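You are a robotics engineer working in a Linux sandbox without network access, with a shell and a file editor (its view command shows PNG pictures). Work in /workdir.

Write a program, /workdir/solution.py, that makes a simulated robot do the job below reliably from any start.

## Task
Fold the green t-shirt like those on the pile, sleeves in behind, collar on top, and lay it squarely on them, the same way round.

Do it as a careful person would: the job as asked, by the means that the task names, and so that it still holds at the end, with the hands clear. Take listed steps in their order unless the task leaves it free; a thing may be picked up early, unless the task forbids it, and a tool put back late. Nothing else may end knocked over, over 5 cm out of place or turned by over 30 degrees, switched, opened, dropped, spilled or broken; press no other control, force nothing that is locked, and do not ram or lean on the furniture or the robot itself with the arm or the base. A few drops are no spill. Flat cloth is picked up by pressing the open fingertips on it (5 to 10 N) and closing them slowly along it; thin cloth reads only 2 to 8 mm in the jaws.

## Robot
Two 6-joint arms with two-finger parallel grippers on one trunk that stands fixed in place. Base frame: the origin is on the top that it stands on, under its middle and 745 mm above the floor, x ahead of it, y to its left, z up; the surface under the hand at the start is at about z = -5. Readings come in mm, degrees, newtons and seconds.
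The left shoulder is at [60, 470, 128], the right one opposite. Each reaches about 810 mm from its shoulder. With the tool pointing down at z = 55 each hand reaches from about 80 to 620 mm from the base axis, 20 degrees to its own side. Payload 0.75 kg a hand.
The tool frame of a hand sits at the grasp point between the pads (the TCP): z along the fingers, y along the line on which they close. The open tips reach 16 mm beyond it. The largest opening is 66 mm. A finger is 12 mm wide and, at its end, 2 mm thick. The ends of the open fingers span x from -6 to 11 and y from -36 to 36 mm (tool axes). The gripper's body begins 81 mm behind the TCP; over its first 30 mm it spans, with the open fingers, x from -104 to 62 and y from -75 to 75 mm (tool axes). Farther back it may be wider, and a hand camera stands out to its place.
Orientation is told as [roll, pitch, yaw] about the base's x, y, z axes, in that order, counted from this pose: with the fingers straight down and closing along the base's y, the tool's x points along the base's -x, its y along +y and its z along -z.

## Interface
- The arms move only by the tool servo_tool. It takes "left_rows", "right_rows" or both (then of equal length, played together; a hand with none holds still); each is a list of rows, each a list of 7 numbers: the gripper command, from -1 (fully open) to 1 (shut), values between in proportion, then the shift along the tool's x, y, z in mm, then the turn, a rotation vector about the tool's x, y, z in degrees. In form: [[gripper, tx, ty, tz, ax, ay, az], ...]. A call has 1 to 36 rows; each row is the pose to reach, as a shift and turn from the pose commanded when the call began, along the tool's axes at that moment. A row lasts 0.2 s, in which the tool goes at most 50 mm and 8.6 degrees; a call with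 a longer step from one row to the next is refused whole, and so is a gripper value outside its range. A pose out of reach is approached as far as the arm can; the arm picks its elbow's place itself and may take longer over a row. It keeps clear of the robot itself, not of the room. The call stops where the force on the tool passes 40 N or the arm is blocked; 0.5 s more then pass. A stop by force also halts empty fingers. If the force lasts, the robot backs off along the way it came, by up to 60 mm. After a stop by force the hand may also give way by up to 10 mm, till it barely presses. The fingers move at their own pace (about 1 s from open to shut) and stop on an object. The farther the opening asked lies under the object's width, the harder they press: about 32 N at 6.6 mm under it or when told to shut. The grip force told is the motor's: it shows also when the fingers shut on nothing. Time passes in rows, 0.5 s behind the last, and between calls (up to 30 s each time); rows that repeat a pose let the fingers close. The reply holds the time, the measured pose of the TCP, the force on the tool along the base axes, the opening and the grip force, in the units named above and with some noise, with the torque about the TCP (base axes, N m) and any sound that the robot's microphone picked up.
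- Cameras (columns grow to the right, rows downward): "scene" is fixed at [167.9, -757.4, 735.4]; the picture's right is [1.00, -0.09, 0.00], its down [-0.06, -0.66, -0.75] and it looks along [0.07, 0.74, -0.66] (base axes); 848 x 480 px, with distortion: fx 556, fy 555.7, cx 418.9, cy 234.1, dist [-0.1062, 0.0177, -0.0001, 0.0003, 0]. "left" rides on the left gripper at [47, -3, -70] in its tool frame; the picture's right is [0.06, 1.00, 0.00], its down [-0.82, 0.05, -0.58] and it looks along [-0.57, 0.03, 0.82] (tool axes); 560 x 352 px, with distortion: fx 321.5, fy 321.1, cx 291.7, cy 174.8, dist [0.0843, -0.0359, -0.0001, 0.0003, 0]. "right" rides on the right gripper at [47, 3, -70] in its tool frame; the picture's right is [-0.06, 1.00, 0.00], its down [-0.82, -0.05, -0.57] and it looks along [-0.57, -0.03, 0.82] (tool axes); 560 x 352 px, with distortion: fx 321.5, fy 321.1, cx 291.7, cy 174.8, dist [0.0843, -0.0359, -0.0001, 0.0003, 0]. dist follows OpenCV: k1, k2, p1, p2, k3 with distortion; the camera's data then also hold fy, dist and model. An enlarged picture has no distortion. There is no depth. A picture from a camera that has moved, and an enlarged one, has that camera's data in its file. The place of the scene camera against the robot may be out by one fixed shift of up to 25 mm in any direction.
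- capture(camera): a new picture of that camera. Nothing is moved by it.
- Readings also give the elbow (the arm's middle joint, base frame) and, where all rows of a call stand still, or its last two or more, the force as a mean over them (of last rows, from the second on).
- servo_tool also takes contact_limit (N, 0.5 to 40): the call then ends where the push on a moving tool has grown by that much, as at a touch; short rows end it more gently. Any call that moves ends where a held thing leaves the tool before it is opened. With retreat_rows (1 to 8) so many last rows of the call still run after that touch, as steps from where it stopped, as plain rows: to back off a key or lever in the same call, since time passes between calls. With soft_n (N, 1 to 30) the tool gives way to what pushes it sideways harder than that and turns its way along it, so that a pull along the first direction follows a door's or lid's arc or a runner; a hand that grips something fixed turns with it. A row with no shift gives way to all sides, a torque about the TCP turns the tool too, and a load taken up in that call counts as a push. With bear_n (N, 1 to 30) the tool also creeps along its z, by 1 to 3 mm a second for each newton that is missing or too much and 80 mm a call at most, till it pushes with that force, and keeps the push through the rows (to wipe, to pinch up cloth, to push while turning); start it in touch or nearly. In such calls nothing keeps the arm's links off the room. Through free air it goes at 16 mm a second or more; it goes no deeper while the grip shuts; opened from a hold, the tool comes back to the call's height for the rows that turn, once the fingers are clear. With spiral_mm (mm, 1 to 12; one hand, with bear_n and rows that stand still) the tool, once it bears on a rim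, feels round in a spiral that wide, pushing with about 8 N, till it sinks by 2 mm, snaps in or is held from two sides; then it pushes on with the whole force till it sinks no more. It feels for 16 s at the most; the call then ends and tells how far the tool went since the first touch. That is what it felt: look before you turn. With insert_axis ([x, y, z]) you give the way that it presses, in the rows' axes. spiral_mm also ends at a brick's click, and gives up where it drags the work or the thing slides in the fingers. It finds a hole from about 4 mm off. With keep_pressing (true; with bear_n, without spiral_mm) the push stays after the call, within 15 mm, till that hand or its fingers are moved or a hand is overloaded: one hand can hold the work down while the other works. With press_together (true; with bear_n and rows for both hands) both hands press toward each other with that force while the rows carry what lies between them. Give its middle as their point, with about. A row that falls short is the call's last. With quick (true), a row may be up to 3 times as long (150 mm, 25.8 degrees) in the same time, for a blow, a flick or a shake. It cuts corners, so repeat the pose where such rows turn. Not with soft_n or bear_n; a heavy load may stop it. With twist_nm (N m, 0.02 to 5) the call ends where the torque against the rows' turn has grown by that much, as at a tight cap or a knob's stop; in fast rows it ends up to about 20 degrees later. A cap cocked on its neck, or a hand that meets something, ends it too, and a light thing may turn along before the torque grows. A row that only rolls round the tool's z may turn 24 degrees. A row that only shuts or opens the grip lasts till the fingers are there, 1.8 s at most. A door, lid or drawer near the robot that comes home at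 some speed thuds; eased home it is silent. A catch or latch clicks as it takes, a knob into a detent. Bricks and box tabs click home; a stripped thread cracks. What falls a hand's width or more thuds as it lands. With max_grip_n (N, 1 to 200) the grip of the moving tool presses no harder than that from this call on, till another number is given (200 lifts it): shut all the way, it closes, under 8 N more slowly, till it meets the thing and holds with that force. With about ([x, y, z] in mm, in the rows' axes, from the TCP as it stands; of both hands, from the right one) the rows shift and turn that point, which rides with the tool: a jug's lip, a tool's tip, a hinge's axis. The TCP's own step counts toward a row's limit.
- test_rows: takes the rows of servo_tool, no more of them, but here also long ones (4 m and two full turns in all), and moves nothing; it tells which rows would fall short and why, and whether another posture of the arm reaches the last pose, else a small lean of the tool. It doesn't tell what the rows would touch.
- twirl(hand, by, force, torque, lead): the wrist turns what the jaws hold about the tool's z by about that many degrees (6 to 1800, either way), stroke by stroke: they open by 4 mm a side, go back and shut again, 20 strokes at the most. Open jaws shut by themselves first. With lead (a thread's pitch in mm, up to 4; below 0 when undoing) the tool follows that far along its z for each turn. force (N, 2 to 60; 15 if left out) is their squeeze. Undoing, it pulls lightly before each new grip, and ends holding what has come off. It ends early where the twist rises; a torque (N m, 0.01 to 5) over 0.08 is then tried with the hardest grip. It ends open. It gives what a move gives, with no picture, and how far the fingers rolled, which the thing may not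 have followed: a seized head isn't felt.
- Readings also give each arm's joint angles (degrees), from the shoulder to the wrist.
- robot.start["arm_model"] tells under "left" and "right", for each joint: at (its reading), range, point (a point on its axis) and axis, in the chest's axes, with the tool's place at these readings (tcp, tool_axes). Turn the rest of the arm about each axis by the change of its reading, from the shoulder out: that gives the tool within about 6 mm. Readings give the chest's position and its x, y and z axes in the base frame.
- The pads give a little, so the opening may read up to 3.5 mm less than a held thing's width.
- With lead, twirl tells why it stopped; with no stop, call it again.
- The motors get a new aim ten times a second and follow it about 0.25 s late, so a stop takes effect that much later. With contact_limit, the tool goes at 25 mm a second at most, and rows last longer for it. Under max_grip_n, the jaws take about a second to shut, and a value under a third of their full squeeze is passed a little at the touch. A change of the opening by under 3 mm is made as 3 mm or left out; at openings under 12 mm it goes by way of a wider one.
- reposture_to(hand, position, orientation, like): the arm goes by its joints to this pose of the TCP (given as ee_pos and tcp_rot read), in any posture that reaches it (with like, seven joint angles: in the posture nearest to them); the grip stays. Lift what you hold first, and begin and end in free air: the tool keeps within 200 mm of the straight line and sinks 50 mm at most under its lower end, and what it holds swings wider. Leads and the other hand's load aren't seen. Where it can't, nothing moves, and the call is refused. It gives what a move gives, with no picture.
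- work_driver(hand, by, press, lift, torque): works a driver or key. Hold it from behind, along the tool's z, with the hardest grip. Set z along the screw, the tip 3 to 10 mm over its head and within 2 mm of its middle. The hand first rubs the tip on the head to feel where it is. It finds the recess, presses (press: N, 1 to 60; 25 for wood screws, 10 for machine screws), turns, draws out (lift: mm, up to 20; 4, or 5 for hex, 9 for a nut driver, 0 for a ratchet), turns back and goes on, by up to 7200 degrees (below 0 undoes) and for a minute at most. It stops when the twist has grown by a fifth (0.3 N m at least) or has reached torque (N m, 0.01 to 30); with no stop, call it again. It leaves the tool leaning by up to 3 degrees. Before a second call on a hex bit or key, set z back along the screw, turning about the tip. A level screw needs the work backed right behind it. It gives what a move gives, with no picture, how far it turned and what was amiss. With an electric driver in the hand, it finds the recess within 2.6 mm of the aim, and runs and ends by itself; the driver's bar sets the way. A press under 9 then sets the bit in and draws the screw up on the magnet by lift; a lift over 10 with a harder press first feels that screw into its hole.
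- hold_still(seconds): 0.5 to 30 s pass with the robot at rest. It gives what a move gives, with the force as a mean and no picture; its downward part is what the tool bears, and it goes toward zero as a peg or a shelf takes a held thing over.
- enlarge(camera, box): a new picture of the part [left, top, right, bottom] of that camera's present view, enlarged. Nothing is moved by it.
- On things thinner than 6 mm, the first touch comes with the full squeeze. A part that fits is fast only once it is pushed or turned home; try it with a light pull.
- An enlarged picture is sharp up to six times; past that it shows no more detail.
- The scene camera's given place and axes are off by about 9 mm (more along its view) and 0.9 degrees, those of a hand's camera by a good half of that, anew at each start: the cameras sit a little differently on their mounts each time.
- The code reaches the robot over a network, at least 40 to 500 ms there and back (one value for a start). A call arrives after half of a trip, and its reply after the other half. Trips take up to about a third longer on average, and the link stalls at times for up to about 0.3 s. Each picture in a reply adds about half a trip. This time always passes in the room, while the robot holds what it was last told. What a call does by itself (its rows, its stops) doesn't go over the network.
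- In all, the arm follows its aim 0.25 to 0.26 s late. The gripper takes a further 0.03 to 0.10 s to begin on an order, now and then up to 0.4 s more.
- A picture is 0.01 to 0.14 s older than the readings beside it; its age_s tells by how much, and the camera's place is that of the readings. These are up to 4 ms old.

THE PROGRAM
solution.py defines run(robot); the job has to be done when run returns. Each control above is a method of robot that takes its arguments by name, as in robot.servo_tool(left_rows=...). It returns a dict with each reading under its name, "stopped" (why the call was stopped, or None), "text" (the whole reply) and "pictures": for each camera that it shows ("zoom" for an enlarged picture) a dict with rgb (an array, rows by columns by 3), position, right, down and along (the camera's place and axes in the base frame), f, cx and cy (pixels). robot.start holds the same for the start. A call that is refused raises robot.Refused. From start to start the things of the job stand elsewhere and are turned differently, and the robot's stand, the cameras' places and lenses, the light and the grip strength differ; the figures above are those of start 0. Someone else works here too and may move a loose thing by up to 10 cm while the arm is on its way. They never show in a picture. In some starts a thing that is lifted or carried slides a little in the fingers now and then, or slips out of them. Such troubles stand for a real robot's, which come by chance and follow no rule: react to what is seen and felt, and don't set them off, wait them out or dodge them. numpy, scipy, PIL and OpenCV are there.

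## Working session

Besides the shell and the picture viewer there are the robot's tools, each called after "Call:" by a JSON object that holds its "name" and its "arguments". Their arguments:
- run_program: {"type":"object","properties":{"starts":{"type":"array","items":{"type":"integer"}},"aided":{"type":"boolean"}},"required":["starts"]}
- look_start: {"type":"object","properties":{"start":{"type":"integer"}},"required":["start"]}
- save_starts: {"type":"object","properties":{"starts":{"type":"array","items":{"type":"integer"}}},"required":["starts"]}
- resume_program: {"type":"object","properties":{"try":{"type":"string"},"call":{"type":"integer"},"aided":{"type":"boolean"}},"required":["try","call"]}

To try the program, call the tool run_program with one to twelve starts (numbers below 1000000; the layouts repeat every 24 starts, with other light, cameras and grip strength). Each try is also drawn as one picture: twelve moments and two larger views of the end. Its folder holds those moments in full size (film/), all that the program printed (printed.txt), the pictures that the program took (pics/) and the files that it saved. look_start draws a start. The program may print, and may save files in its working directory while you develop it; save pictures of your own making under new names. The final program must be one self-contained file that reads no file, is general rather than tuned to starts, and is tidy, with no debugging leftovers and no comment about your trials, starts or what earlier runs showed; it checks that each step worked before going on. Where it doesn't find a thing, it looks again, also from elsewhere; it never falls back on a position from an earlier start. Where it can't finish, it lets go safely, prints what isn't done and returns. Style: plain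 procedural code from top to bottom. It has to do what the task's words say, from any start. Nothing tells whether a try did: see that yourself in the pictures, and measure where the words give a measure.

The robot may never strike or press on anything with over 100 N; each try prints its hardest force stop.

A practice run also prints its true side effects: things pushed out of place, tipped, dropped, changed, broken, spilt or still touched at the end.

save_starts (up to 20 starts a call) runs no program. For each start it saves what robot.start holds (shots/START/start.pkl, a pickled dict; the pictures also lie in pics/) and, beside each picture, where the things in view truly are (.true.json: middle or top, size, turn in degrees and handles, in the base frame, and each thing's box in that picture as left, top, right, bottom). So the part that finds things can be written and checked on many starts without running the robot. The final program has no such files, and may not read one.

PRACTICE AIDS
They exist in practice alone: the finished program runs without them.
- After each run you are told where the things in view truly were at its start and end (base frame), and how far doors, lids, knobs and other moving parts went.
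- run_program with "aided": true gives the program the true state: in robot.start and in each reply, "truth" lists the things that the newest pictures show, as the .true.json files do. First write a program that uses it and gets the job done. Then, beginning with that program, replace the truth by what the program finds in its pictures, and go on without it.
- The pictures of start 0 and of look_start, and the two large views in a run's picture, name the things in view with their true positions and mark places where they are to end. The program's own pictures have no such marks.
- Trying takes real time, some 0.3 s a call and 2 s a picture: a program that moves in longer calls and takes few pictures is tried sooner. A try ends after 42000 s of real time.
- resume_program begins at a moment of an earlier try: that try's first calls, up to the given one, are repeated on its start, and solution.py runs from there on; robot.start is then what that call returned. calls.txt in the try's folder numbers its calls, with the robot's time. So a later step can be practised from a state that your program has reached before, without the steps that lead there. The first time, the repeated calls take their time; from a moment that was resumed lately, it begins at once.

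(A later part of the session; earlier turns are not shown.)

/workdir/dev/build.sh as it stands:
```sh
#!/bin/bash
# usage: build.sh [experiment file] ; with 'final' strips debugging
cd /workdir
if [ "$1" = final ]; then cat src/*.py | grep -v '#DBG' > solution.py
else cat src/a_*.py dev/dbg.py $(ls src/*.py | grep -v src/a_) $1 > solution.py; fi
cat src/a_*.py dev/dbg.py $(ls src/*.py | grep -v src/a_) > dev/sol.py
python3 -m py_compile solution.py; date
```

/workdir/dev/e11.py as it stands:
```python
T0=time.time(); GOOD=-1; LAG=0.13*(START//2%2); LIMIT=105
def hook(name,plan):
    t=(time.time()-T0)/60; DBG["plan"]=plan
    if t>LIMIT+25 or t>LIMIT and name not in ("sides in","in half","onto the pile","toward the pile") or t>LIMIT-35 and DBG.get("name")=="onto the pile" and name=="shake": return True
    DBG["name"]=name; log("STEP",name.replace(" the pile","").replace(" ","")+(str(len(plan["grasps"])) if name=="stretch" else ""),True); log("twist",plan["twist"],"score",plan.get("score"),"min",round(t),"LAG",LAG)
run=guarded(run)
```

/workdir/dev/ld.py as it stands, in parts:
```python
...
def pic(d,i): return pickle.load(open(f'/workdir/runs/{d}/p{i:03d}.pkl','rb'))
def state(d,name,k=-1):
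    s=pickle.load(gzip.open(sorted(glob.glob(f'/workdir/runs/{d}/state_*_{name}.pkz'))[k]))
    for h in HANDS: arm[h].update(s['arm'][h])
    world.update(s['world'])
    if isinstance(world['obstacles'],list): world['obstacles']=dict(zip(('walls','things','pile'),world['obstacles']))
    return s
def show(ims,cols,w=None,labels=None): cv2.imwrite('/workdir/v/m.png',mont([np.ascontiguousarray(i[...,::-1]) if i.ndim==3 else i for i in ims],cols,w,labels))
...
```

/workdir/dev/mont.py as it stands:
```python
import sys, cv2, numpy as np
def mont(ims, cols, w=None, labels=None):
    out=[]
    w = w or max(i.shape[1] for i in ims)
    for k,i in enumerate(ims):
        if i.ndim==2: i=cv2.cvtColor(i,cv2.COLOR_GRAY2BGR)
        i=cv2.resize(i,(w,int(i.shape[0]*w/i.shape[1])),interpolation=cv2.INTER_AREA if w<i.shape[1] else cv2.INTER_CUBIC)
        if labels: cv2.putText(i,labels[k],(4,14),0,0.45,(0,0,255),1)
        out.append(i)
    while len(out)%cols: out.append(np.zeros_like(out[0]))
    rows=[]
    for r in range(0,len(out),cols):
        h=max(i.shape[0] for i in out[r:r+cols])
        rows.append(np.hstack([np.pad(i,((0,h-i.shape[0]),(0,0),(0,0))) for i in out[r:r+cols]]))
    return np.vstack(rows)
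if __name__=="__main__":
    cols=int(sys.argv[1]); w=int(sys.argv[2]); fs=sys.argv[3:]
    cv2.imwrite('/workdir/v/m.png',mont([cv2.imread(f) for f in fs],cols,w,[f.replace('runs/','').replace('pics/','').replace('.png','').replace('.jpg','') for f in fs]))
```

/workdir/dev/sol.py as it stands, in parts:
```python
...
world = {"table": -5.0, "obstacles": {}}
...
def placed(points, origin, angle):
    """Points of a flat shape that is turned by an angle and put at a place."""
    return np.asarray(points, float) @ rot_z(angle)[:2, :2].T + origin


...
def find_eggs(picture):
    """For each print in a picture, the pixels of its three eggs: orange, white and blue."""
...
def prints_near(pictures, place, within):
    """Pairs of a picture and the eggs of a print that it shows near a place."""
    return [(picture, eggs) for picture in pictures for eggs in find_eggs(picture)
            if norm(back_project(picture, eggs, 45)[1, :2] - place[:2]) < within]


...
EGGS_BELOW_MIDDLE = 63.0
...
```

```bash
cd /workdir && rm -f p[0-9][0-9][0-9].pkl joints.txt; df -h . | tail -1; free -m; cat dev/dbg.py; cat dev/mock.py; cat dev/ld.py; ls runs | tail -30
```

```text
/dev/vda        252G   13G   69G  16% /
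               total        used        free      shared  buff/cache   available
Mem:            3984         323        3708          13         154        3661
Swap:              0           0           0
import os, pickle, time, copy
np.set_printoptions(precision=1, suppress=True, linewidth=200)
IN_RUN = "_start" in os.getcwd() or "/runs/" in os.getcwd()
START = int("".join(itertools.takewhile(str.isdigit, os.getcwd().split("start")[-1]))) if IN_RUN else -1
DBG = {"n": 0, "t": time.time(), "calls": 0}
def log(*a):
    if IN_RUN:
        with open("log.txt", "a") as f: print(*a, file=f)
    else: print(*a)
def truth(name="green t-shirt"):
    ts = [x for x in DBG.get("truth") or [] if x["name"] == name]
    return max(ts, key=lambda x: x["centre"][2]) if ts else None
def log_reply(tag, hands):
    r = link["reply"]; now = time.time()
    import sys
    tag = sys._getframe(2).f_code.co_name
    extra = [l for l in r["text"].split("\n") if l and not l.startswith(("time_s", "left_", "right_", "chest", "stops so far", "left joints", "right joints"))]
    for h in hands:
        p = tool_pose(h, arm[h]["q"])[0]; m = tool_pose(h, true_joints(h))[0]
        log(f"  #{DBG['calls']} {tag} t={r['time_s']:.1f} {h[0]} {p} err {m-p} F {r[h+'_wrist_force']} w {r[h+'_width']} g {r[h+'_gripper_force']} real {now-DBG['t']:.0f}")
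        with open("joints.txt", "a") as f: print(DBG["calls"], tag, h, *np.round(np.r_[arm[h]["q"], true_joints(h)], 2), file=f)
    if extra: log("   >>", extra)
    DBG["t"] = now
def log_picture(p):
    DBG["n"] += 1; p["id"] = DBG["n"]; p["truth"] = DBG.get("truth")
    pickle.dump(p, open(f"p{DBG['n']:03d}.pkl", "wb"))
def save_state(name, **extra):
    if not IN_RUN: return
    def slim(v):
        if isinstance(v, dict): return v["id"] if "rgb" in v and "id" in v else {k: slim(x) for k, x in v.items()}
        if isinstance(v, list): return [slim(x) for x in v]
        return v
    import gzip
    pickle.dump(dict(arm=arm, world=world, calls=DBG["calls"], time=link["reply"]["time_s"], truth=DBG.get("truth"), **slim(extra)), gzip.open(f"state_{DBG['calls']:03d}_{name}.pkz", "wb", 1))
    log(f"STATE {name} call {DBG['calls']} t={link['reply']['time_s']} pic {DBG['n']} {time.strftime('%H:%M:%S')}", {k: v for k, v in (truth() or {}).items() if k in ("own_corners", "neck", "lies_open", "top_z")})
class Spy:
    def __init__(self, robot): self._r = robot; DBG["truth"] = robot.start.get("truth")
    def __getattr__(self, k):
        v = getattr(self._r, k)
        if k in ("start", "Refused"): return v
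        def f(**kw):
            DBG["calls"] += 1
            r = v(**kw)
            if r.get("truth"): DBG["truth"] = r["truth"]
            return r
        return f


def guarded(f):
    def run(robot):
        try: f(Spy(robot))
        except Exception:
            import traceback; log("CRASH", traceback.format_exc())
    return run


def restore(robot, path):
    import gzip
    s = pickle.load(gzip.open(path)); link.update(robot=robot, reply=robot.start); world.update(s["world"]); DBG["calls"] = s["calls"]
    for h in HANDS: arm[h].update(s["arm"][h])
    return s
def log_fit():
    t, p = truth(), truth("folded green t-shirt")
    if t and p:
        o, a = np.array(p["centre"][:2]), p["yaw"] + 90; a += 180 * (abs(wrap(a - world["pile"][1])) > 90)
        log("TRUE corners", seen_from(np.array(t["corners"])[:, :2], o, a).round().tolist(), "neck", seen_from(np.array(t["neck"][:2]), o, a).round(), "top", t["top_z"] - p["foot_top_z"][1], "pile", p["centre"], p["yaw"])


# dry run of solution.py on a mock robot: python3 dev/mock.py RUNDIR [lie x,y,angle]
import sys, importlib.util, numpy as np, cv2, pickle, gzip, glob, time
from scipy.spatial.transform import Rotation
spec=importlib.util.spec_from_file_location('S','/workdir/solution.py'); S=importlib.util.module_from_spec(spec); spec.loader.exec_module(S)
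class Mock:
    class Refused(Exception): pass
    def __init__(s,d):
        s.d=d; st=pickle.load(gzip.open(sorted(glob.glob(f'/workdir/runs/{d}/state_*.pkz'))[0])); s.st=st
        s.q={h:S.TUCKED.copy() for h in S.HANDS}; s.w={h:66. for h in S.HANDS}; s.t=0
        s.p=pickle.load(open(f'/workdir/runs/{d}/p001.pkl','rb')); s.held={}
        g=np.stack(np.meshgrid(np.arange(0,427,3.),np.arange(-240,241,3.)),-1).reshape(-1,2); s.uv=g[S.inside(S.PATTERN.astype(np.float32),g)>=0]
        s.ink=np.min([S.norm((s.uv-(263,y))*[.75,1]) for y in (-41,0,41)],0)<16
        s.start=s.reply()
    def lay(s,lie,up=False): s.xy=S.on_table(s.uv,np.array(lie,float)); s.up=np.full(len(s.uv),up); s.z=np.zeros(len(s.uv))
    def reply(s):
        r=dict(stopped=None,text='',time_s=s.t,pictures={})
        for h in S.HANDS:
            m=-S.SIDE[h]; r[h+'_joint angles']=np.insert(s.floor(h)*[m,1,1,m,1,m],2,0).tolist(); r[h+'_width']=s.w[h]; r[h+'_wrist_force']=[0,0,0]; r[h+'_gripper_force']=30*(s.w[h]<5)
        return r
    def ik(s,h,tcp,axes):
        f=S.arm[h]['fix']; R=S.JOINT_RANGE; S.arm[h]['fix']=0*f; S.JOINT_RANGE=R+[-12,12]; q=S.solve(h,tcp+S.SHOULDER[h],axes); S.arm[h]['fix']=f; S.JOINT_RANGE=R; assert q is not None; return q
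    def reposture_to(s,hand,position,orientation,like): return s.reply()
    def floor(s,h):
        t,a=S.chain(s.q[h])[2:]; d=S.world['table']+3-s.tip(h)[2]
        return s.ik(h,t+[0,0,d],a) if d>0 else s.q[h]
    def tip(s,h): t,a=S.tool_pose(h,s.q[h]+S.arm[h]['fix'][:6]); return t+a@S.TIP
    def servo_tool(s,quick=False,left_rows=None,right_rows=None,**kw):
        k=3 if quick else 1; rel={}
        for h,rows in (('left',left_rows),('right',right_rows)):
            if not rows: continue
            assert len(rows)<=36; o,f=S.chain(s.q[h]-S.sag(s.q[h]))[2:]; last=np.zeros(7)
            for r in map(np.array,rows):
                if S.norm(r[1:4]-last[1:4])>50*k or S.norm(S.turn_of(S.rot_by(last[4:]).T@S.rot_by(r[4:])))>8.6*k or abs(r[0])>1: raise s.Refused(f'{r} {last}')
                last=r; q=s.ik(h,o+f@r[1:4],f@S.rot_by(r[4:])); s.q[h]=q+S.sag(q); w=(1-r[0])*33
                if w<1 and h not in s.held and s.w[h]>1 and S.norm(s.xy-s.tip(h)[:2]).min()<10: s.held[h]=[s.tip(h)]
                if h in s.held: s.held[h].append(s.tip(h))
                if w>5 and h in s.held: rel[h]=np.array(s.held.pop(h))
                s.w[h]=3. if h in s.held else w
        s.t+=.5+.2*len(left_rows or right_rows)
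        if rel: s.cloth(list(rel.values()))
        return s.reply()
    def cloth(s,ways):
        a=np.array([w[0,:2] for w in ways]); b=np.array([w[-1,:2] for w in ways]); top=max(w[:,2].max() for w in ways)
        if top<45 or top>100:
            if len(ways)==2 and 350<S.norm(a[0]-a[1])<395:
                n=S.unit(a[0]-a[1])[::-1]*[1,-1]; n*=np.sign((a[0]-s.xy.mean(0))@n)
                for o,d in ((n,a[0]@n+10),(-n,168-a[0]@n)): m=s.xy@o>d; s.xy=S.turned_over(s.xy,(S.bearing(o),d)); s.z[m]=-1
            if top>380 and len(ways)==2 and S.norm(a[0]-a[1])<160:
                s.xy=S.placed(s.uv-(400,0),b.mean(0),S.bearing(ways[0][-3,:2]-ways[0][-8,:2])); s.z[:]=0; return
            if len(ways)==2 and S.norm(a[0]-a[1])<160 and s.z.min()>-2:
                n=S.unit(a[0]-a[1])[::-1]*[1,-1]; n*=np.sign((a[0]-s.xy[s.ink].mean(0))@n); m=s.xy@n>a[0]@n; s.xy=S.turned_over(s.xy,(S.bearing(n),a[0]@n))+20*n; s.z[m]=-2
            if len(ways)==2: s.xy=S.placed(s.xy-a.mean(0),b.mean(0),S.bearing(b[1]-b[0])-S.bearing(a[1]-a[0]))
            elif 100<top<200 and S.norm(b[0]-S.world['pile'][0])<150: s.xy=S.placed(s.xy-a[0],b[0],S.world['pile'][1]-S.bearing(s.xy.mean(0)-a[0]))
            elif top<45: s.xy=S.placed(s.xy-a[0],b[0],S.DBG['plan']['steps'][-1,2]-S.DBG['plan']['steps'][0,2])
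            else: s.xy=s.xy+b[0]-a[0]
        else:
            out=S.unit(a.mean(0)-b.mean(0)); d=(s.xy-(a+b).mean(0)/2)@out; m=d>0
            s.xy[m]-=2*d[m,None]*out; s.up[m]^=True; s.z[m]=2*s.z.max()+1-s.z[m]
    def capture(s,camera):
        h=camera; off,mount=s.st['arm'][h]['mount']; t,a=S.chain(s.q[h])[2:]; c=a@mount
        p={k:s.p[k] for k in ('f','fy','cx','cy','dist')}; p.update(position=t+S.SHOULDER[h]+a@off,right=c[:,0],down=c[:,1],along=c[:,2])
        tex=np.full(S.GRID.shape[:2]+(3,),200,np.uint8); i=np.argsort(s.z); ij=((s.xy[i]+S.EXTENT)/S.CELL).astype(int).clip(0,898); col=np.where((s.ink&s.up)[i,None],np.array([(150,190,240),(230,230,220),(240,150,60)])[np.digitize(s.uv[i,1],(-20,20))],[50,110,60])
        for z in np.unique(s.z):
            k=s.z[i]==z
            for d in ((0,0),(0,1),(1,0),(1,1)): tex[ij[k,0]+d[0],ij[k,1]+d[1]]=col[k]
        px=np.stack(np.meshgrid(np.arange(560.),np.arange(352.)),-1).reshape(-1,2); pp=dict(p,hand=h,joints=s.q[h])
        rgb=S.at(tex,S.back_project(pp,px,3)); w=S.back_project(pp,px,36); l=S.seen_from(w[:,:2],*s.st['world']['pile'])
        rgb[np.all(np.abs(l)<S.PILE_SIZE/2,1)]=(50,110,60)
        for y,c in ((41,(240,150,60)),(0,(230,230,220)),(-41,(150,190,240))): rgb[S.norm((l-(-63,y))*[.75,1])<16]=c
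        p['rgb']=rgb.reshape(352,560,3); r=s.reply(); r['pictures']={h:p}; return r
if __name__=='__main__':
    m=Mock(sys.argv[1]); m.lay(eval(sys.argv[2]),True)
    def survey(robot=m):
        S.link.update(robot=robot,reply=robot.start); S.world.update(m.st['world']); o=S.world['obstacles']; S.world['obstacles']=o if isinstance(o,dict) else dict(zip(('walls','things','pile'),o+[(S.distance_to(S.pile_cells(0)),48)]))
        for h in S.HANDS: S.arm[h].update(m.st['arm'][h]); S.arm[h].update(q=S.true_joints(h),unsure=True,opening=66)
        return m.xy.mean(0)
    S.survey=survey; S.wake_up=lambda r:0
    for a in sys.argv[3:]: exec(a,S.__dict__)
    t=time.time(); S.run(m); print('real',time.time()-t,'sim',m.t)
import sys; sys.path.insert(0,'/workdir/dev')
import sol
from sol import *
from mont import mont
import gzip, glob
def pic(d,i): return pickle.load(open(f'/workdir/runs/{d}/p{i:03d}.pkl','rb'))
def state(d,name,k=-1):
    s=pickle.load(gzip.open(sorted(glob.glob(f'/workdir/runs/{d}/state_*_{name}.pkz'))[k]))
    for h in HANDS: arm[h].update(s['arm'][h])
    world.update(s['world'])
    if isinstance(world['obstacles'],list): world['obstacles']=dict(zip(('walls','things','pile'),world['obstacles']))
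    return s
def show(ims,cols,w=None,labels=None): cv2.imwrite('/workdir/v/m.png',mont([np.ascontiguousarray(i[...,::-1]) if i.ndim==3 else i for i in ims],cols,w,labels))
def topview(im): return np.ascontiguousarray(im[::-1,::-1])
def ortho(P,mid,half=320,res=1.6,h=5):
    a=np.arange(half,-half,-res); G=above(np.stack(np.meshgrid(a+mid[0],a+mid[1],indexing='ij'),-1),h)
    out=np.zeros(G.shape,np.uint8); best=np.full(G.shape[:2],1e9)
    for p in P:
        im,ok=on_map(p,p['rgb'],G); c=camera_pose(p)[0]; d=np.where(ok,norm(G[...,:2]-c[:2])+3*np.maximum(0,15-cv2.distanceTransform(ok.astype(np.uint8),cv2.DIST_L2,3))*10,2e9); m=d<best; out[m]=im[m]; best[m]=d[m]
    px=lambda p:(int((mid[1]+half-p[1])/res),int((mid[0]+half-p[0])/res))
    return out,px
def tr(s):
    t=[x for x in s['truth'] if x['name']=='green t-shirt']; return t[0] if t else None
def draw_state(d,k,half=320,res=1.6,line=False,name='shirt'):
    s=state(d,name,k); sh=s['shirt']; im,px=ortho([pic(d,i) for i in sh['pictures']],sh['middle'],half,res)
    if line: cv2.polylines(im,[np.array([px(p) for p in sh['outline']])],True,(255,0,255),1)
    t=tr(s)
    if t:
        for c,p in zip('hHsSn',t['own_corners']+[t['neck']]): cv2.circle(im,px(p),2,(255,0,0),-1); cv2.putText(im,c,px(p),0,0.5,(255,0,0),1)
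    return im,px,s
def nstates(d,name='shirt'): return len(glob.glob(f'/workdir/runs/{d}/state_*_{name}.pkz'))
def reshirt(d,k):
    s=state(d,'shirt',k); return shirt_in([pic(d,i) for i in s['shirt']['pictures']])[0]
def draw_lie(im,px,lie):
    for l,c in zip(layers_of(lie),itertools.cycle(((255,255,0),(0,255,255),(255,0,255)))): cv2.polylines(im,[np.array([px(p) for p in l])],True,c,1)
def cached(pat): 
    for f in sorted(glob.glob(f'/workdir/cache/{pat}.pkz')):
        c=pickle.load(gzip.open(f)); m=c['shirt']['middle']; c['shirt']['area']=c['shirt']['mask'].sum()*4; c['px']=lambda p,m=m:(int((m[1]+320-p[1])/1.6),int((m[0]+320-p[0])/1.6)); yield c
def marks(c):
    im=c['im'].copy(); t=c['truth']
    for ch,p in zip('hHsSn',t['own_corners']+[t['neck']] if t else []): cv2.circle(im,c['px'](p),2,(255,0,0),-1); cv2.putText(im,ch,c['px'](p),0,0.5,(255,0,0),1)
    return im
018_start6
018_start7
018_start9
019_start2
020_start2
021_start2
022_start2
023_start2
024_start2
025_start2
026_start2
027_start2
028_start2
029_start2
030_start2
031_start2
032_start2
033_start24
033_start25
033_start30
033_start32
033_start34
033_start35
033_start38
033_start40
033_start41
033_start44
033_start46
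033_start47
034_start2
```

```bash
cd /workdir && ls runs/034_start2 | head -40; grep -h "TRUE corners" runs/033_*/log.txt runs/034*/log.txt | cut -c1-220; cat dev/up.py dev/seq.py dev/sum.sh dev/idx.py; cat dev/e10.py | head -80
```

```text
calls.txt
f194.png
f196.png
f198.png
f200.png
film
film.png
joints.txt
log.txt
p001.pkl
p002.pkl
p003.pkl
p004.pkl
p005.pkl
p006.pkl
p007.pkl
p008.pkl
p009.pkl
p010.pkl
pics
printed.txt
solution.py
state_181_shirt.pkz
state_213_shirt.pkz
TRUE corners [[89.0, 89.0], [-99.0, 70.0], [-99.0, -94.0], [114.0, -68.0]] neck [106.   6.] top 41.0 pile [18.0, -197.0, 22.0] -121.0
TRUE corners [[105.0, -86.0], [86.0, 110.0], [-91.0, 74.0], [-90.0, -81.0]] neck [109. -20.] top 45.0 pile [101.0, -200.0, 26.0] -72.0
TRUE corners [[123.0, -69.0], [98.0, 110.0], [-101.0, 71.0], [-65.0, -81.0]] neck [118.  36.] top 39.0 pile [81.0, -195.0, 26.0] -89.0
TRUE corners [[80.0, 121.0], [-93.0, 32.0], [-74.0, -87.0], [91.0, -82.0]] neck [107.  51.] top 58.0 pile [188.0, -169.0, 28.0] -97.0
TRUE corners [[61.0, 110.0], [-92.0, 33.0], [-88.0, -85.0], [125.0, -47.0]] neck [107.  30.] top 52.0 pile [189.0, -168.0, 28.0] -97.0
TRUE corners [[115.0, 66.0], [-80.0, 37.0], [-103.0, -86.0], [121.0, -78.0]] neck [124. -12.] top 47.0 pile [76.0, -252.0, 30.0] -95.0
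TRUE corners [[121.0, -66.0], [101.0, 101.0], [-93.0, 58.0], [-96.0, -75.0]] neck [119.  25.] top 53.0 pile [76.0, -252.0, 30.0] -95.0
TRUE corners [[90.0, 88.0], [-98.0, 82.0], [-97.0, -93.0], [94.0, -106.0]] neck [102. -16.] top 42.0 pile [94.0, -242.0, 22.0] -96.0
# up.py RUN s:k,... cols w half : states turned upright by the print, with a 189x229 box and 50 mm ticks
exec(open('/workdir/dev/ld.py').read())
sol.log=lambda *a:None
run,items,cols,w,half=sys.argv[1:6]; w=int(w); half=int(half); ims=[];lab=[]
for n in items.split(','):
    s,k=n.split(':'); d=f'{run}_start{s}'; st=state(d,'shirt',int(k)); P=[pic(d,i) for i in st['shirt']['pictures']]; t=tr(st) if st['truth'] else None
    onp=norm(st['shirt']['middle']-world['pile'][0])<70; sh=st['shirt']
    o,a=world['pile'] if onp else (sh['middle'],sh['eggs'][1] if sh.get('eggs') else bearing(t['neck'][:2]-sh['middle']) if t else 0)
    res=2*half/w; im,px=ortho(P,o,half*1.5,res,50 if onp else 12); c=im.shape[0]/2
    for ch,p in zip('hHsSn',t['own_corners']+[t['neck']] if t else []): cv2.circle(im,px(p),2,(255,0,0),-1); cv2.putText(im,ch,px(p),0,0.4,(255,0,0),1)
    M=cv2.getRotationMatrix2D((c,c),-float(a),1); M[:,2]+=w/2-c; im=cv2.warpAffine(im,M,(w,w))
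    b=(PILE_SIZE[::-1]/2/res).astype(int); cv2.rectangle(im,tuple((w//2-b).tolist()),tuple((w//2+b).tolist()),(255,255,0),1)
    ims.append(im); lab.append(f'{n} {t["top_z"]-world["table"] if t else 0:.0f}')
show(ims,int(cols),w,lab)
# seq.py RUN s:a-b,... cols w : states with the pinches made on them (arrow = lean), labelled with the step that follows
exec(open('/workdir/dev/ld.py').read())
import re
ims=[];lab=[]
for n in sys.argv[2].split(','):
    d,r=n.split(':'); r=[int(x) for x in r.split('-')]; B=open(f'runs/{sys.argv[1]}_start{d}/log.txt').read().split('\nSTATE')
    for k in range(r[0],r[-1]+1):
        for c in cached(f'{sys.argv[1]}_start{d}_{k:02d}'):
            im=marks(c)
            for l in re.findall(r'^PLAN.*',B[k+1],re.M):
                for h,v in re.findall(r'([lr]) \[(.*?)\]',l):
                    v=np.array(v.split(),float); cv2.line(im,c['px'](v[:2]-20*heading(v[3])),c['px'](v[:2]+20*heading(v[3])),(255,255,255),2)
            ims.append(im); lab.append(f"{d}:{k} A{c['shirt']['area']//1000} >{' '.join(re.findall(r'^STEP (.+) ',B[k+1],re.M))}")
show(ims,int(sys.argv[3]),int(sys.argv[4]),lab)
#!/bin/bash
date; for d in runs/$1_start*; do echo "== ${d#*start}: $(grep -E '^(STEP|RESULT|FIT|[A-Za-z._]*(Error|Trouble|Refused))' $d/log.txt | sed -E 's/^FIT.*\] ([0-9]+\.[0-9]).*/[\1]/; s/STEP //; s/RESULT True//; s/RESULT False/FAIL/; s/OPTIONS up (.).* over (.)[a-z]* \{.*/u\1o\2/; s/ True//' | tr '\n' ' ' | tr -s ' ')"; done
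# idx.py RUN regex offsets : s:k list of states after successful steps whose name matches
import sys,glob,re
out=[]
for d in sorted(glob.glob(f'/workdir/runs/{sys.argv[1]}_start*')):
    B=open(d+'/log.txt').read().split('\nSTATE'); v=''
    for k,b in enumerate(B[:-1]):
        m=re.findall(r'^STEP (\S+)',b,re.M); v=(re.findall(r'^VARIANT (.*)',b,re.M) or [v])[-1]
        if m and re.match(sys.argv[2],m[-1]) and 'RESULT True' in b:
            out+=[f"{d.split('start')[1]}:{k+int(o)}" for o in sys.argv[3].split(',')]
            if len(sys.argv)>4: print(out[-1],m[-1],v.replace("'",''),file=sys.stderr)
print(','.join(out))
def filmed(plan,n):
    hands=list(plan["grasps"]); opening=max(g["opening"] for g in plan["grasps"].values())
    log("PLAN", *[f"{h[0]} {w[0]} -> {w[-2]}" for h, w in plan["poses"].items()])
    for h in hands: go_to(h,plan["down"][h][0],opening,make_room=h==hands[0])
    pinch(plan,opening); N=len(plan["carry"][hands[0]])
    for i in range(0,N,n):
        play({h:w[i:i+n] for h,w in plan["carry"].items()},SHUT,quick=True); cam="scene"
        r=link["robot"].capture(camera=cam); cv2.imwrite(f"f{DBG['calls']:03d}.png",r["pictures"][cam]["rgb"][...,::-1])
    drive({hand: [(q, 26) for q in [arm[hand]["q"]] + way] for hand, way in plan["away"].items()}, quick=True)
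    for h in hands: tuck(h)
def log_shape(shirt):
    p=measure(shirt); t=truth(); o,a=(p["origin"],p["angle"]) if p else shirt["eggs"]
    log("TRUE shape",*[seen_from(np.array(t[k])[...,:2],o,a).round().astype(int).tolist() for k in ("corners","own_corners","neck")],round(t["top_z"]-world["table"]))
```

```bash
cd /workdir && dev/build.sh dev/e11.py && mkdir -p /tmp/mk && cd /tmp/mk && (timeout 550 python3 /workdir/dev/mock.py 018_start2 130,90,0 2>&1 | grep -v '^  #' | cut -c1-200 | head -60)
```

```text
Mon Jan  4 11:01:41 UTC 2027
PILE (np.float64(34.999999999999986), array([-0.2,  0. ]))
CHORD 1 -263.849870593267 142.1418003246443 [-157.4  156.7]
CHORD -1 -264.03662941998084 141.97737135764623 [-157.4  156.7]
STEP sidesin True
twist 30.000000000000004 score 80.0 min 0 LAG 0.13
PLAN l [146.   -1.    3.5  90.1  -0.    0. ] -> [191.8 195.2  16.   20.1   0.    0. ] r [520.    7.4   9.2  90.1  40.    0. ] -> [ 328.2 -155.2   16.    20.1   13.7  -37.6]
RESULT True
PILE (np.float64(35.0), array([ 0., -0.]))
MEASURE -265 164 offset [ -9.2 -11.9] [181. 180. 181. 182. 180. 180. 180. 182. 182. 183. 182. 182.]
STEP inhalf True
twist 30.0 score None min 0 LAG 0.13
PLAN l [267.7  29.1   9.5 -69.2  28.   10.6] -> [228.7 131.9  20.  -69.2  28.   10.6] r [392.   76.3   5.4 110.8  18.7   7.1] -> [353.  179.1  20.  110.8  21.9  26.8]
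RESULT True
PILE (np.float64(34.999999999999986), array([-0.,  0.]))
MEASURE -68 160 offset [-11.6 -17.5] [182. 183. 183. 185. 186. 187. 188. 188. 189. 191. 193. 193.]
LIFT 0 0 20.0
STEP onto True
twist 20.0 score None min 0 LAG 0.13
PLAN r [257.9   2.4   3.8  19.8   4.7   1.7] -> [ 126.6 -326.4   56.    85.    -1.3  -14.9] l [411.9  57.8  14.5  19.8 -23.5  -8.5] -> [ 140.8 -163.3   56.    85.    -2.2  -24.9]
RESULT True
CHECK [-17.1 -13.1  18.9  17.7] [ 3.7  4.3 -1.1  1.3] [35. 35. 35.] 0
PILE (np.float64(34.99999999999998), array([ 0., -0.]))
Trouble the shirt is not to be seen on the table
Not done: the shirt is not to be seen on the table.
real 15.235178709030151 sim 177.2
```

```bash
cd /workdir && python3 dev/idx.py 033 onto 0; cat > dev/t_chk.py <<'E'
exec(open('/workdir/dev/ld.py').read())
ims=[];lab=[]
for n in sys.argv[1].split(','):
    r,k=n.split(':'); r,s=r.split('.'); d=f'{r}_start{s}'; st=state(d,'shirt',int(k)); P=[pic(d,i) for i in st['shirt']['pictures']]
    print(n,[len(find_eggs(p)) for p in P],len(prints_near(P, placed((-EGGS_BELOW_MIDDLE, 0), *world["pile"]), 135)))
    ims+=[p['rgb'] for p in P[:3]]; lab+=[n]*3
show(ims,3,560,lab)
E
python3 dev/t_chk.py 034.2:1,$(python3 dev/idx.py 033 onto 0 | sed 's/\([0-9]*:\)/033.\1/g' | cut -d, -f1-2)
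```

```text
30:13,32:11,34:17,41:9,41:20,46:11,46:23
034.2:1 [0, 0, 0, 0, 0] 0
033.30:13 [0, 0, 0, 0, 0] 0
033.32:11 [0, 0, 0, 0, 0] 0
```

View /workdir/v/m.png

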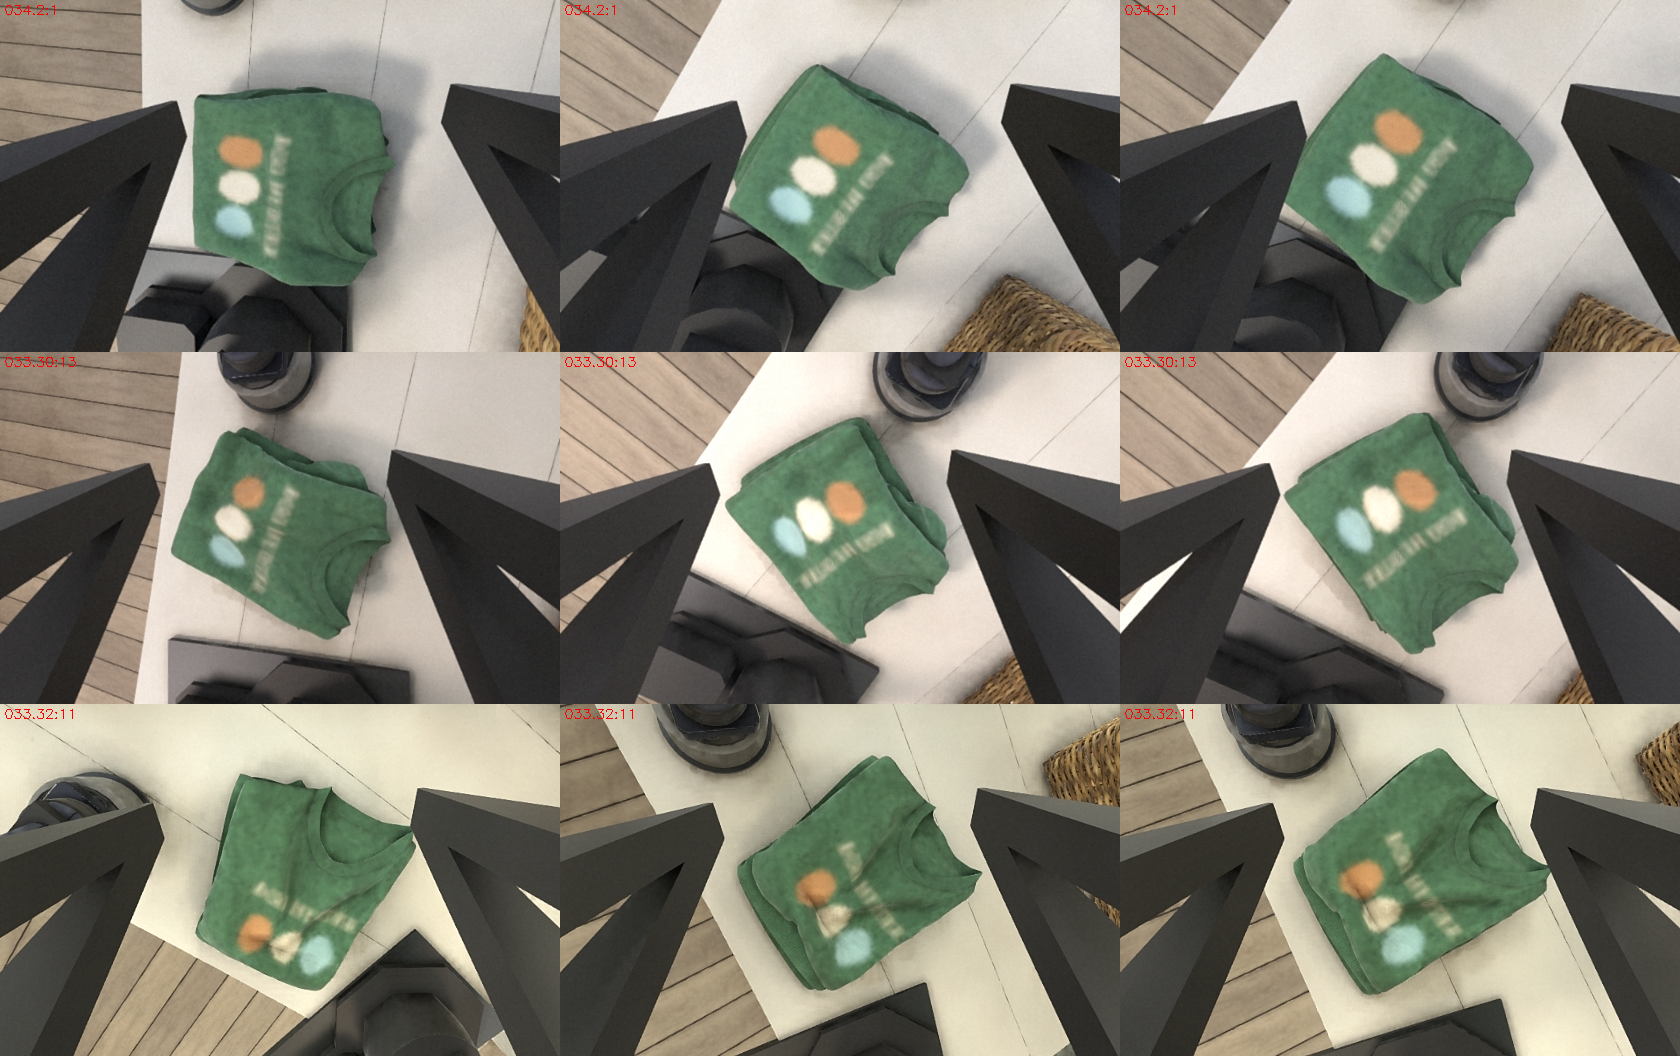

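```bash
cd /workdir && cat dev/sub.py dev/rev.py dev/maps.py dev/t_next.py dev/t_why.py dev/mkcache.py; ls cache | head -5; ls cache/*.pkw
```

```text
def sub(f,a,b):
    f='/workdir/'+f; s=open(f).read(); assert s.count(a)==1,(f,a,s.count(a)); open(f,'w').write(s.replace(a,b))
def setfn(f,name,text):
    import re
    f='/workdir/'+f; s=open(f).read(); m=re.search(r'^def '+name+r'\(.*?(?=^\S|\Z)',s,re.S|re.M); assert m,(f,name)
    open(f,'w').write(s[:m.start()]+(text.strip('\n')+'\n\n\n' if text.strip() else '')+s[m.end():])
__name__='x'; exec(open('/workdir/dev/maps.py').read())
ims=[];lab=[]
for k in (3,12,15,18):
    d=f'010_start{k}'; s=state(d,'*',0)
    P=[pic(d,i) for i in s['around']]; set_pile(s['eggs']); m=map_table(P); print(world['pile'])
    pickle.dump(dict(arm=arm,world=world),gzip.open(f'cache/world{k}.pkw','wb',1))
    im,px=mapim(); im[m[::-1,::-1]]=(0,90,0)
    for v in range(-600,601,200): cv2.line(im,px((v,-900)),px((v,900)),(130,130,130),1); cv2.line(im,px((-900,v)),px((900,v)),(130,130,130),1)
    ims.append(im[180:760,150:780]); lab.append(str(k))
show(ims,4,390,lab)
exec(open('/workdir/dev/worlds.py').read())
def mapim():
    im=np.full(GRID.shape[:2]+(3,),60,np.uint8); im[world['top']]=220; im[world['obstacles']['things'][0]<1]=(150,100,50); im[world['obstacles']['walls'][0]<1]=(90,90,130); im[pile_cells(0)]=(40,140,70)
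    im=np.ascontiguousarray(im[::-1,::-1]); n=im.shape[0]
    px=lambda p:tuple(int(v) for v in (n-1-(np.asarray(p)[:2]+EXTENT)/CELL)[::-1])
    o,a=world['pile']; cv2.arrowedLine(im,px(o),px(o+100*heading(a)),(255,255,0),4)
    for h in HANDS: cv2.circle(im,px(SHOULDER[h]),int(650/CELL),(255,0,0),2)
    return im,px
if __name__=='__main__':
    ims=[];lab=[]
    for k,d in worlds().items():
        state(d,'*',0); im,px=mapim(); ims.append(im); lab.append(f'{k} {d}')
    show(ims,7,230,lab)
# t_next.py RUN s:k,.. [v] : next step for cached states (parallel), drawn on the map
__name__='x'; exec(open('/workdir/dev/maps.py').read())
import multiprocessing as mp, subprocess
sol.LAG=0.1
def one(n):
    d,k=n.split(':'); d=f'{sys.argv[1]}_start{d}'; c=next(cached(f'{d}_{int(k):02d}')); state(d,'shirt',int(k)); t=time.time(); L=[]; sol.log=lambda *a:L.append(' '.join(map(str,a)))
    if int(sys.argv[1])<33: o=world['obstacles']; o['things']=(np.maximum(o['things'][0]-22,0),150)
    sh=c['shirt']
    try: name,pl=sol.next_step(sh,{},[])
    except Trouble: name,pl='NONE',None
    print(n,name,'%.0fs'%(time.time()-t),pl and (round(pl['twist']),round(pl.get('score',0))),*([l[7:] for l in L if l[:4]=='OPTI']+[l for l in L if l[:4]=='TRAC'] if len(sys.argv)>3 else []),flush=True)
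    im,px=mapim(); cv2.polylines(im,[np.array([px(q) for q in sh['outline']])],True,(0,90,0),3)
    if pl:
        for b in swept(pl['steps'],box(-170,60,92))[::2] if 'steps' in pl else []: cv2.polylines(im,[np.array([px(q) for q in b])],True,(0,0,255),1)
        for h,w in pl['poses'].items(): cv2.polylines(im,[np.array([px(q) for q in w])],False,(255,0,255) if h=='left' else (255,128,0),2)
    return im[110:580,200:700],f'{n} {name}'
R=[one(n) for n in sys.argv[2].split(',')]
show([r[0] for r in R],min(6,len(R)),260,[r[1] for r in R])
exec(open('/workdir/dev/ld.py').read()); exec(open('/workdir/dev/why.py').read())
for n in sys.argv[2].split(','):
    d,k=n.split(':'); d=f'{sys.argv[1]}_start{d}'; c=next(cached(f'{d}_{int(k):02d}')); state(d,'shirt',int(k)); sh=c['shirt']; WHY.clear(); L=[]; sol.log=lambda *a:L.append(' '.join(map(str,a)))
    h=find_hem(sh); r=next(((a,round(p['twist']),round(p['score'])) for a,p in sol.ways_to_flatten(sh) if p),None)
    print(n,'eggs',bool(sh['eggs']),'hem',None if h is None else h.ravel(),round(min(DBG['doubt'],999)),r,[l[7:] for l in L if l[:3]=='OPT'],dict(WHY))
exec(open('/workdir/dev/ld.py').read())
sol.log=lambda *a:None
os.makedirs('cache',exist_ok=True)
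for d in sorted(glob.glob('runs/'+sys.argv[1]+'_start*')):
    d=d[5:]
    for k in range(nstates(d)):
        f=f'cache/{d}_{k:02d}.pkz'
        if os.path.exists(f): continue
        s=state(d,'shirt',k); P=[pic(d,i) for i in s['shirt']['pictures']]; sh=shirt_in(P)[0]
        if sh: pickle.dump(dict(shirt=sh,truth=tr(s),im=ortho(P,sh['middle'],320,1.6)[0],name=f'{d[:3]}.{d[9:]}:{k}'),gzip.open(f,'wb',1))
011_start0_00.pkz
011_start0_01.pkz
011_start0_02.pkz
011_start0_03.pkz
011_start12_00.pkz
cache/world12.pkw
cache/world15.pkw
cache/world18.pkw
cache/world3.pkw
```

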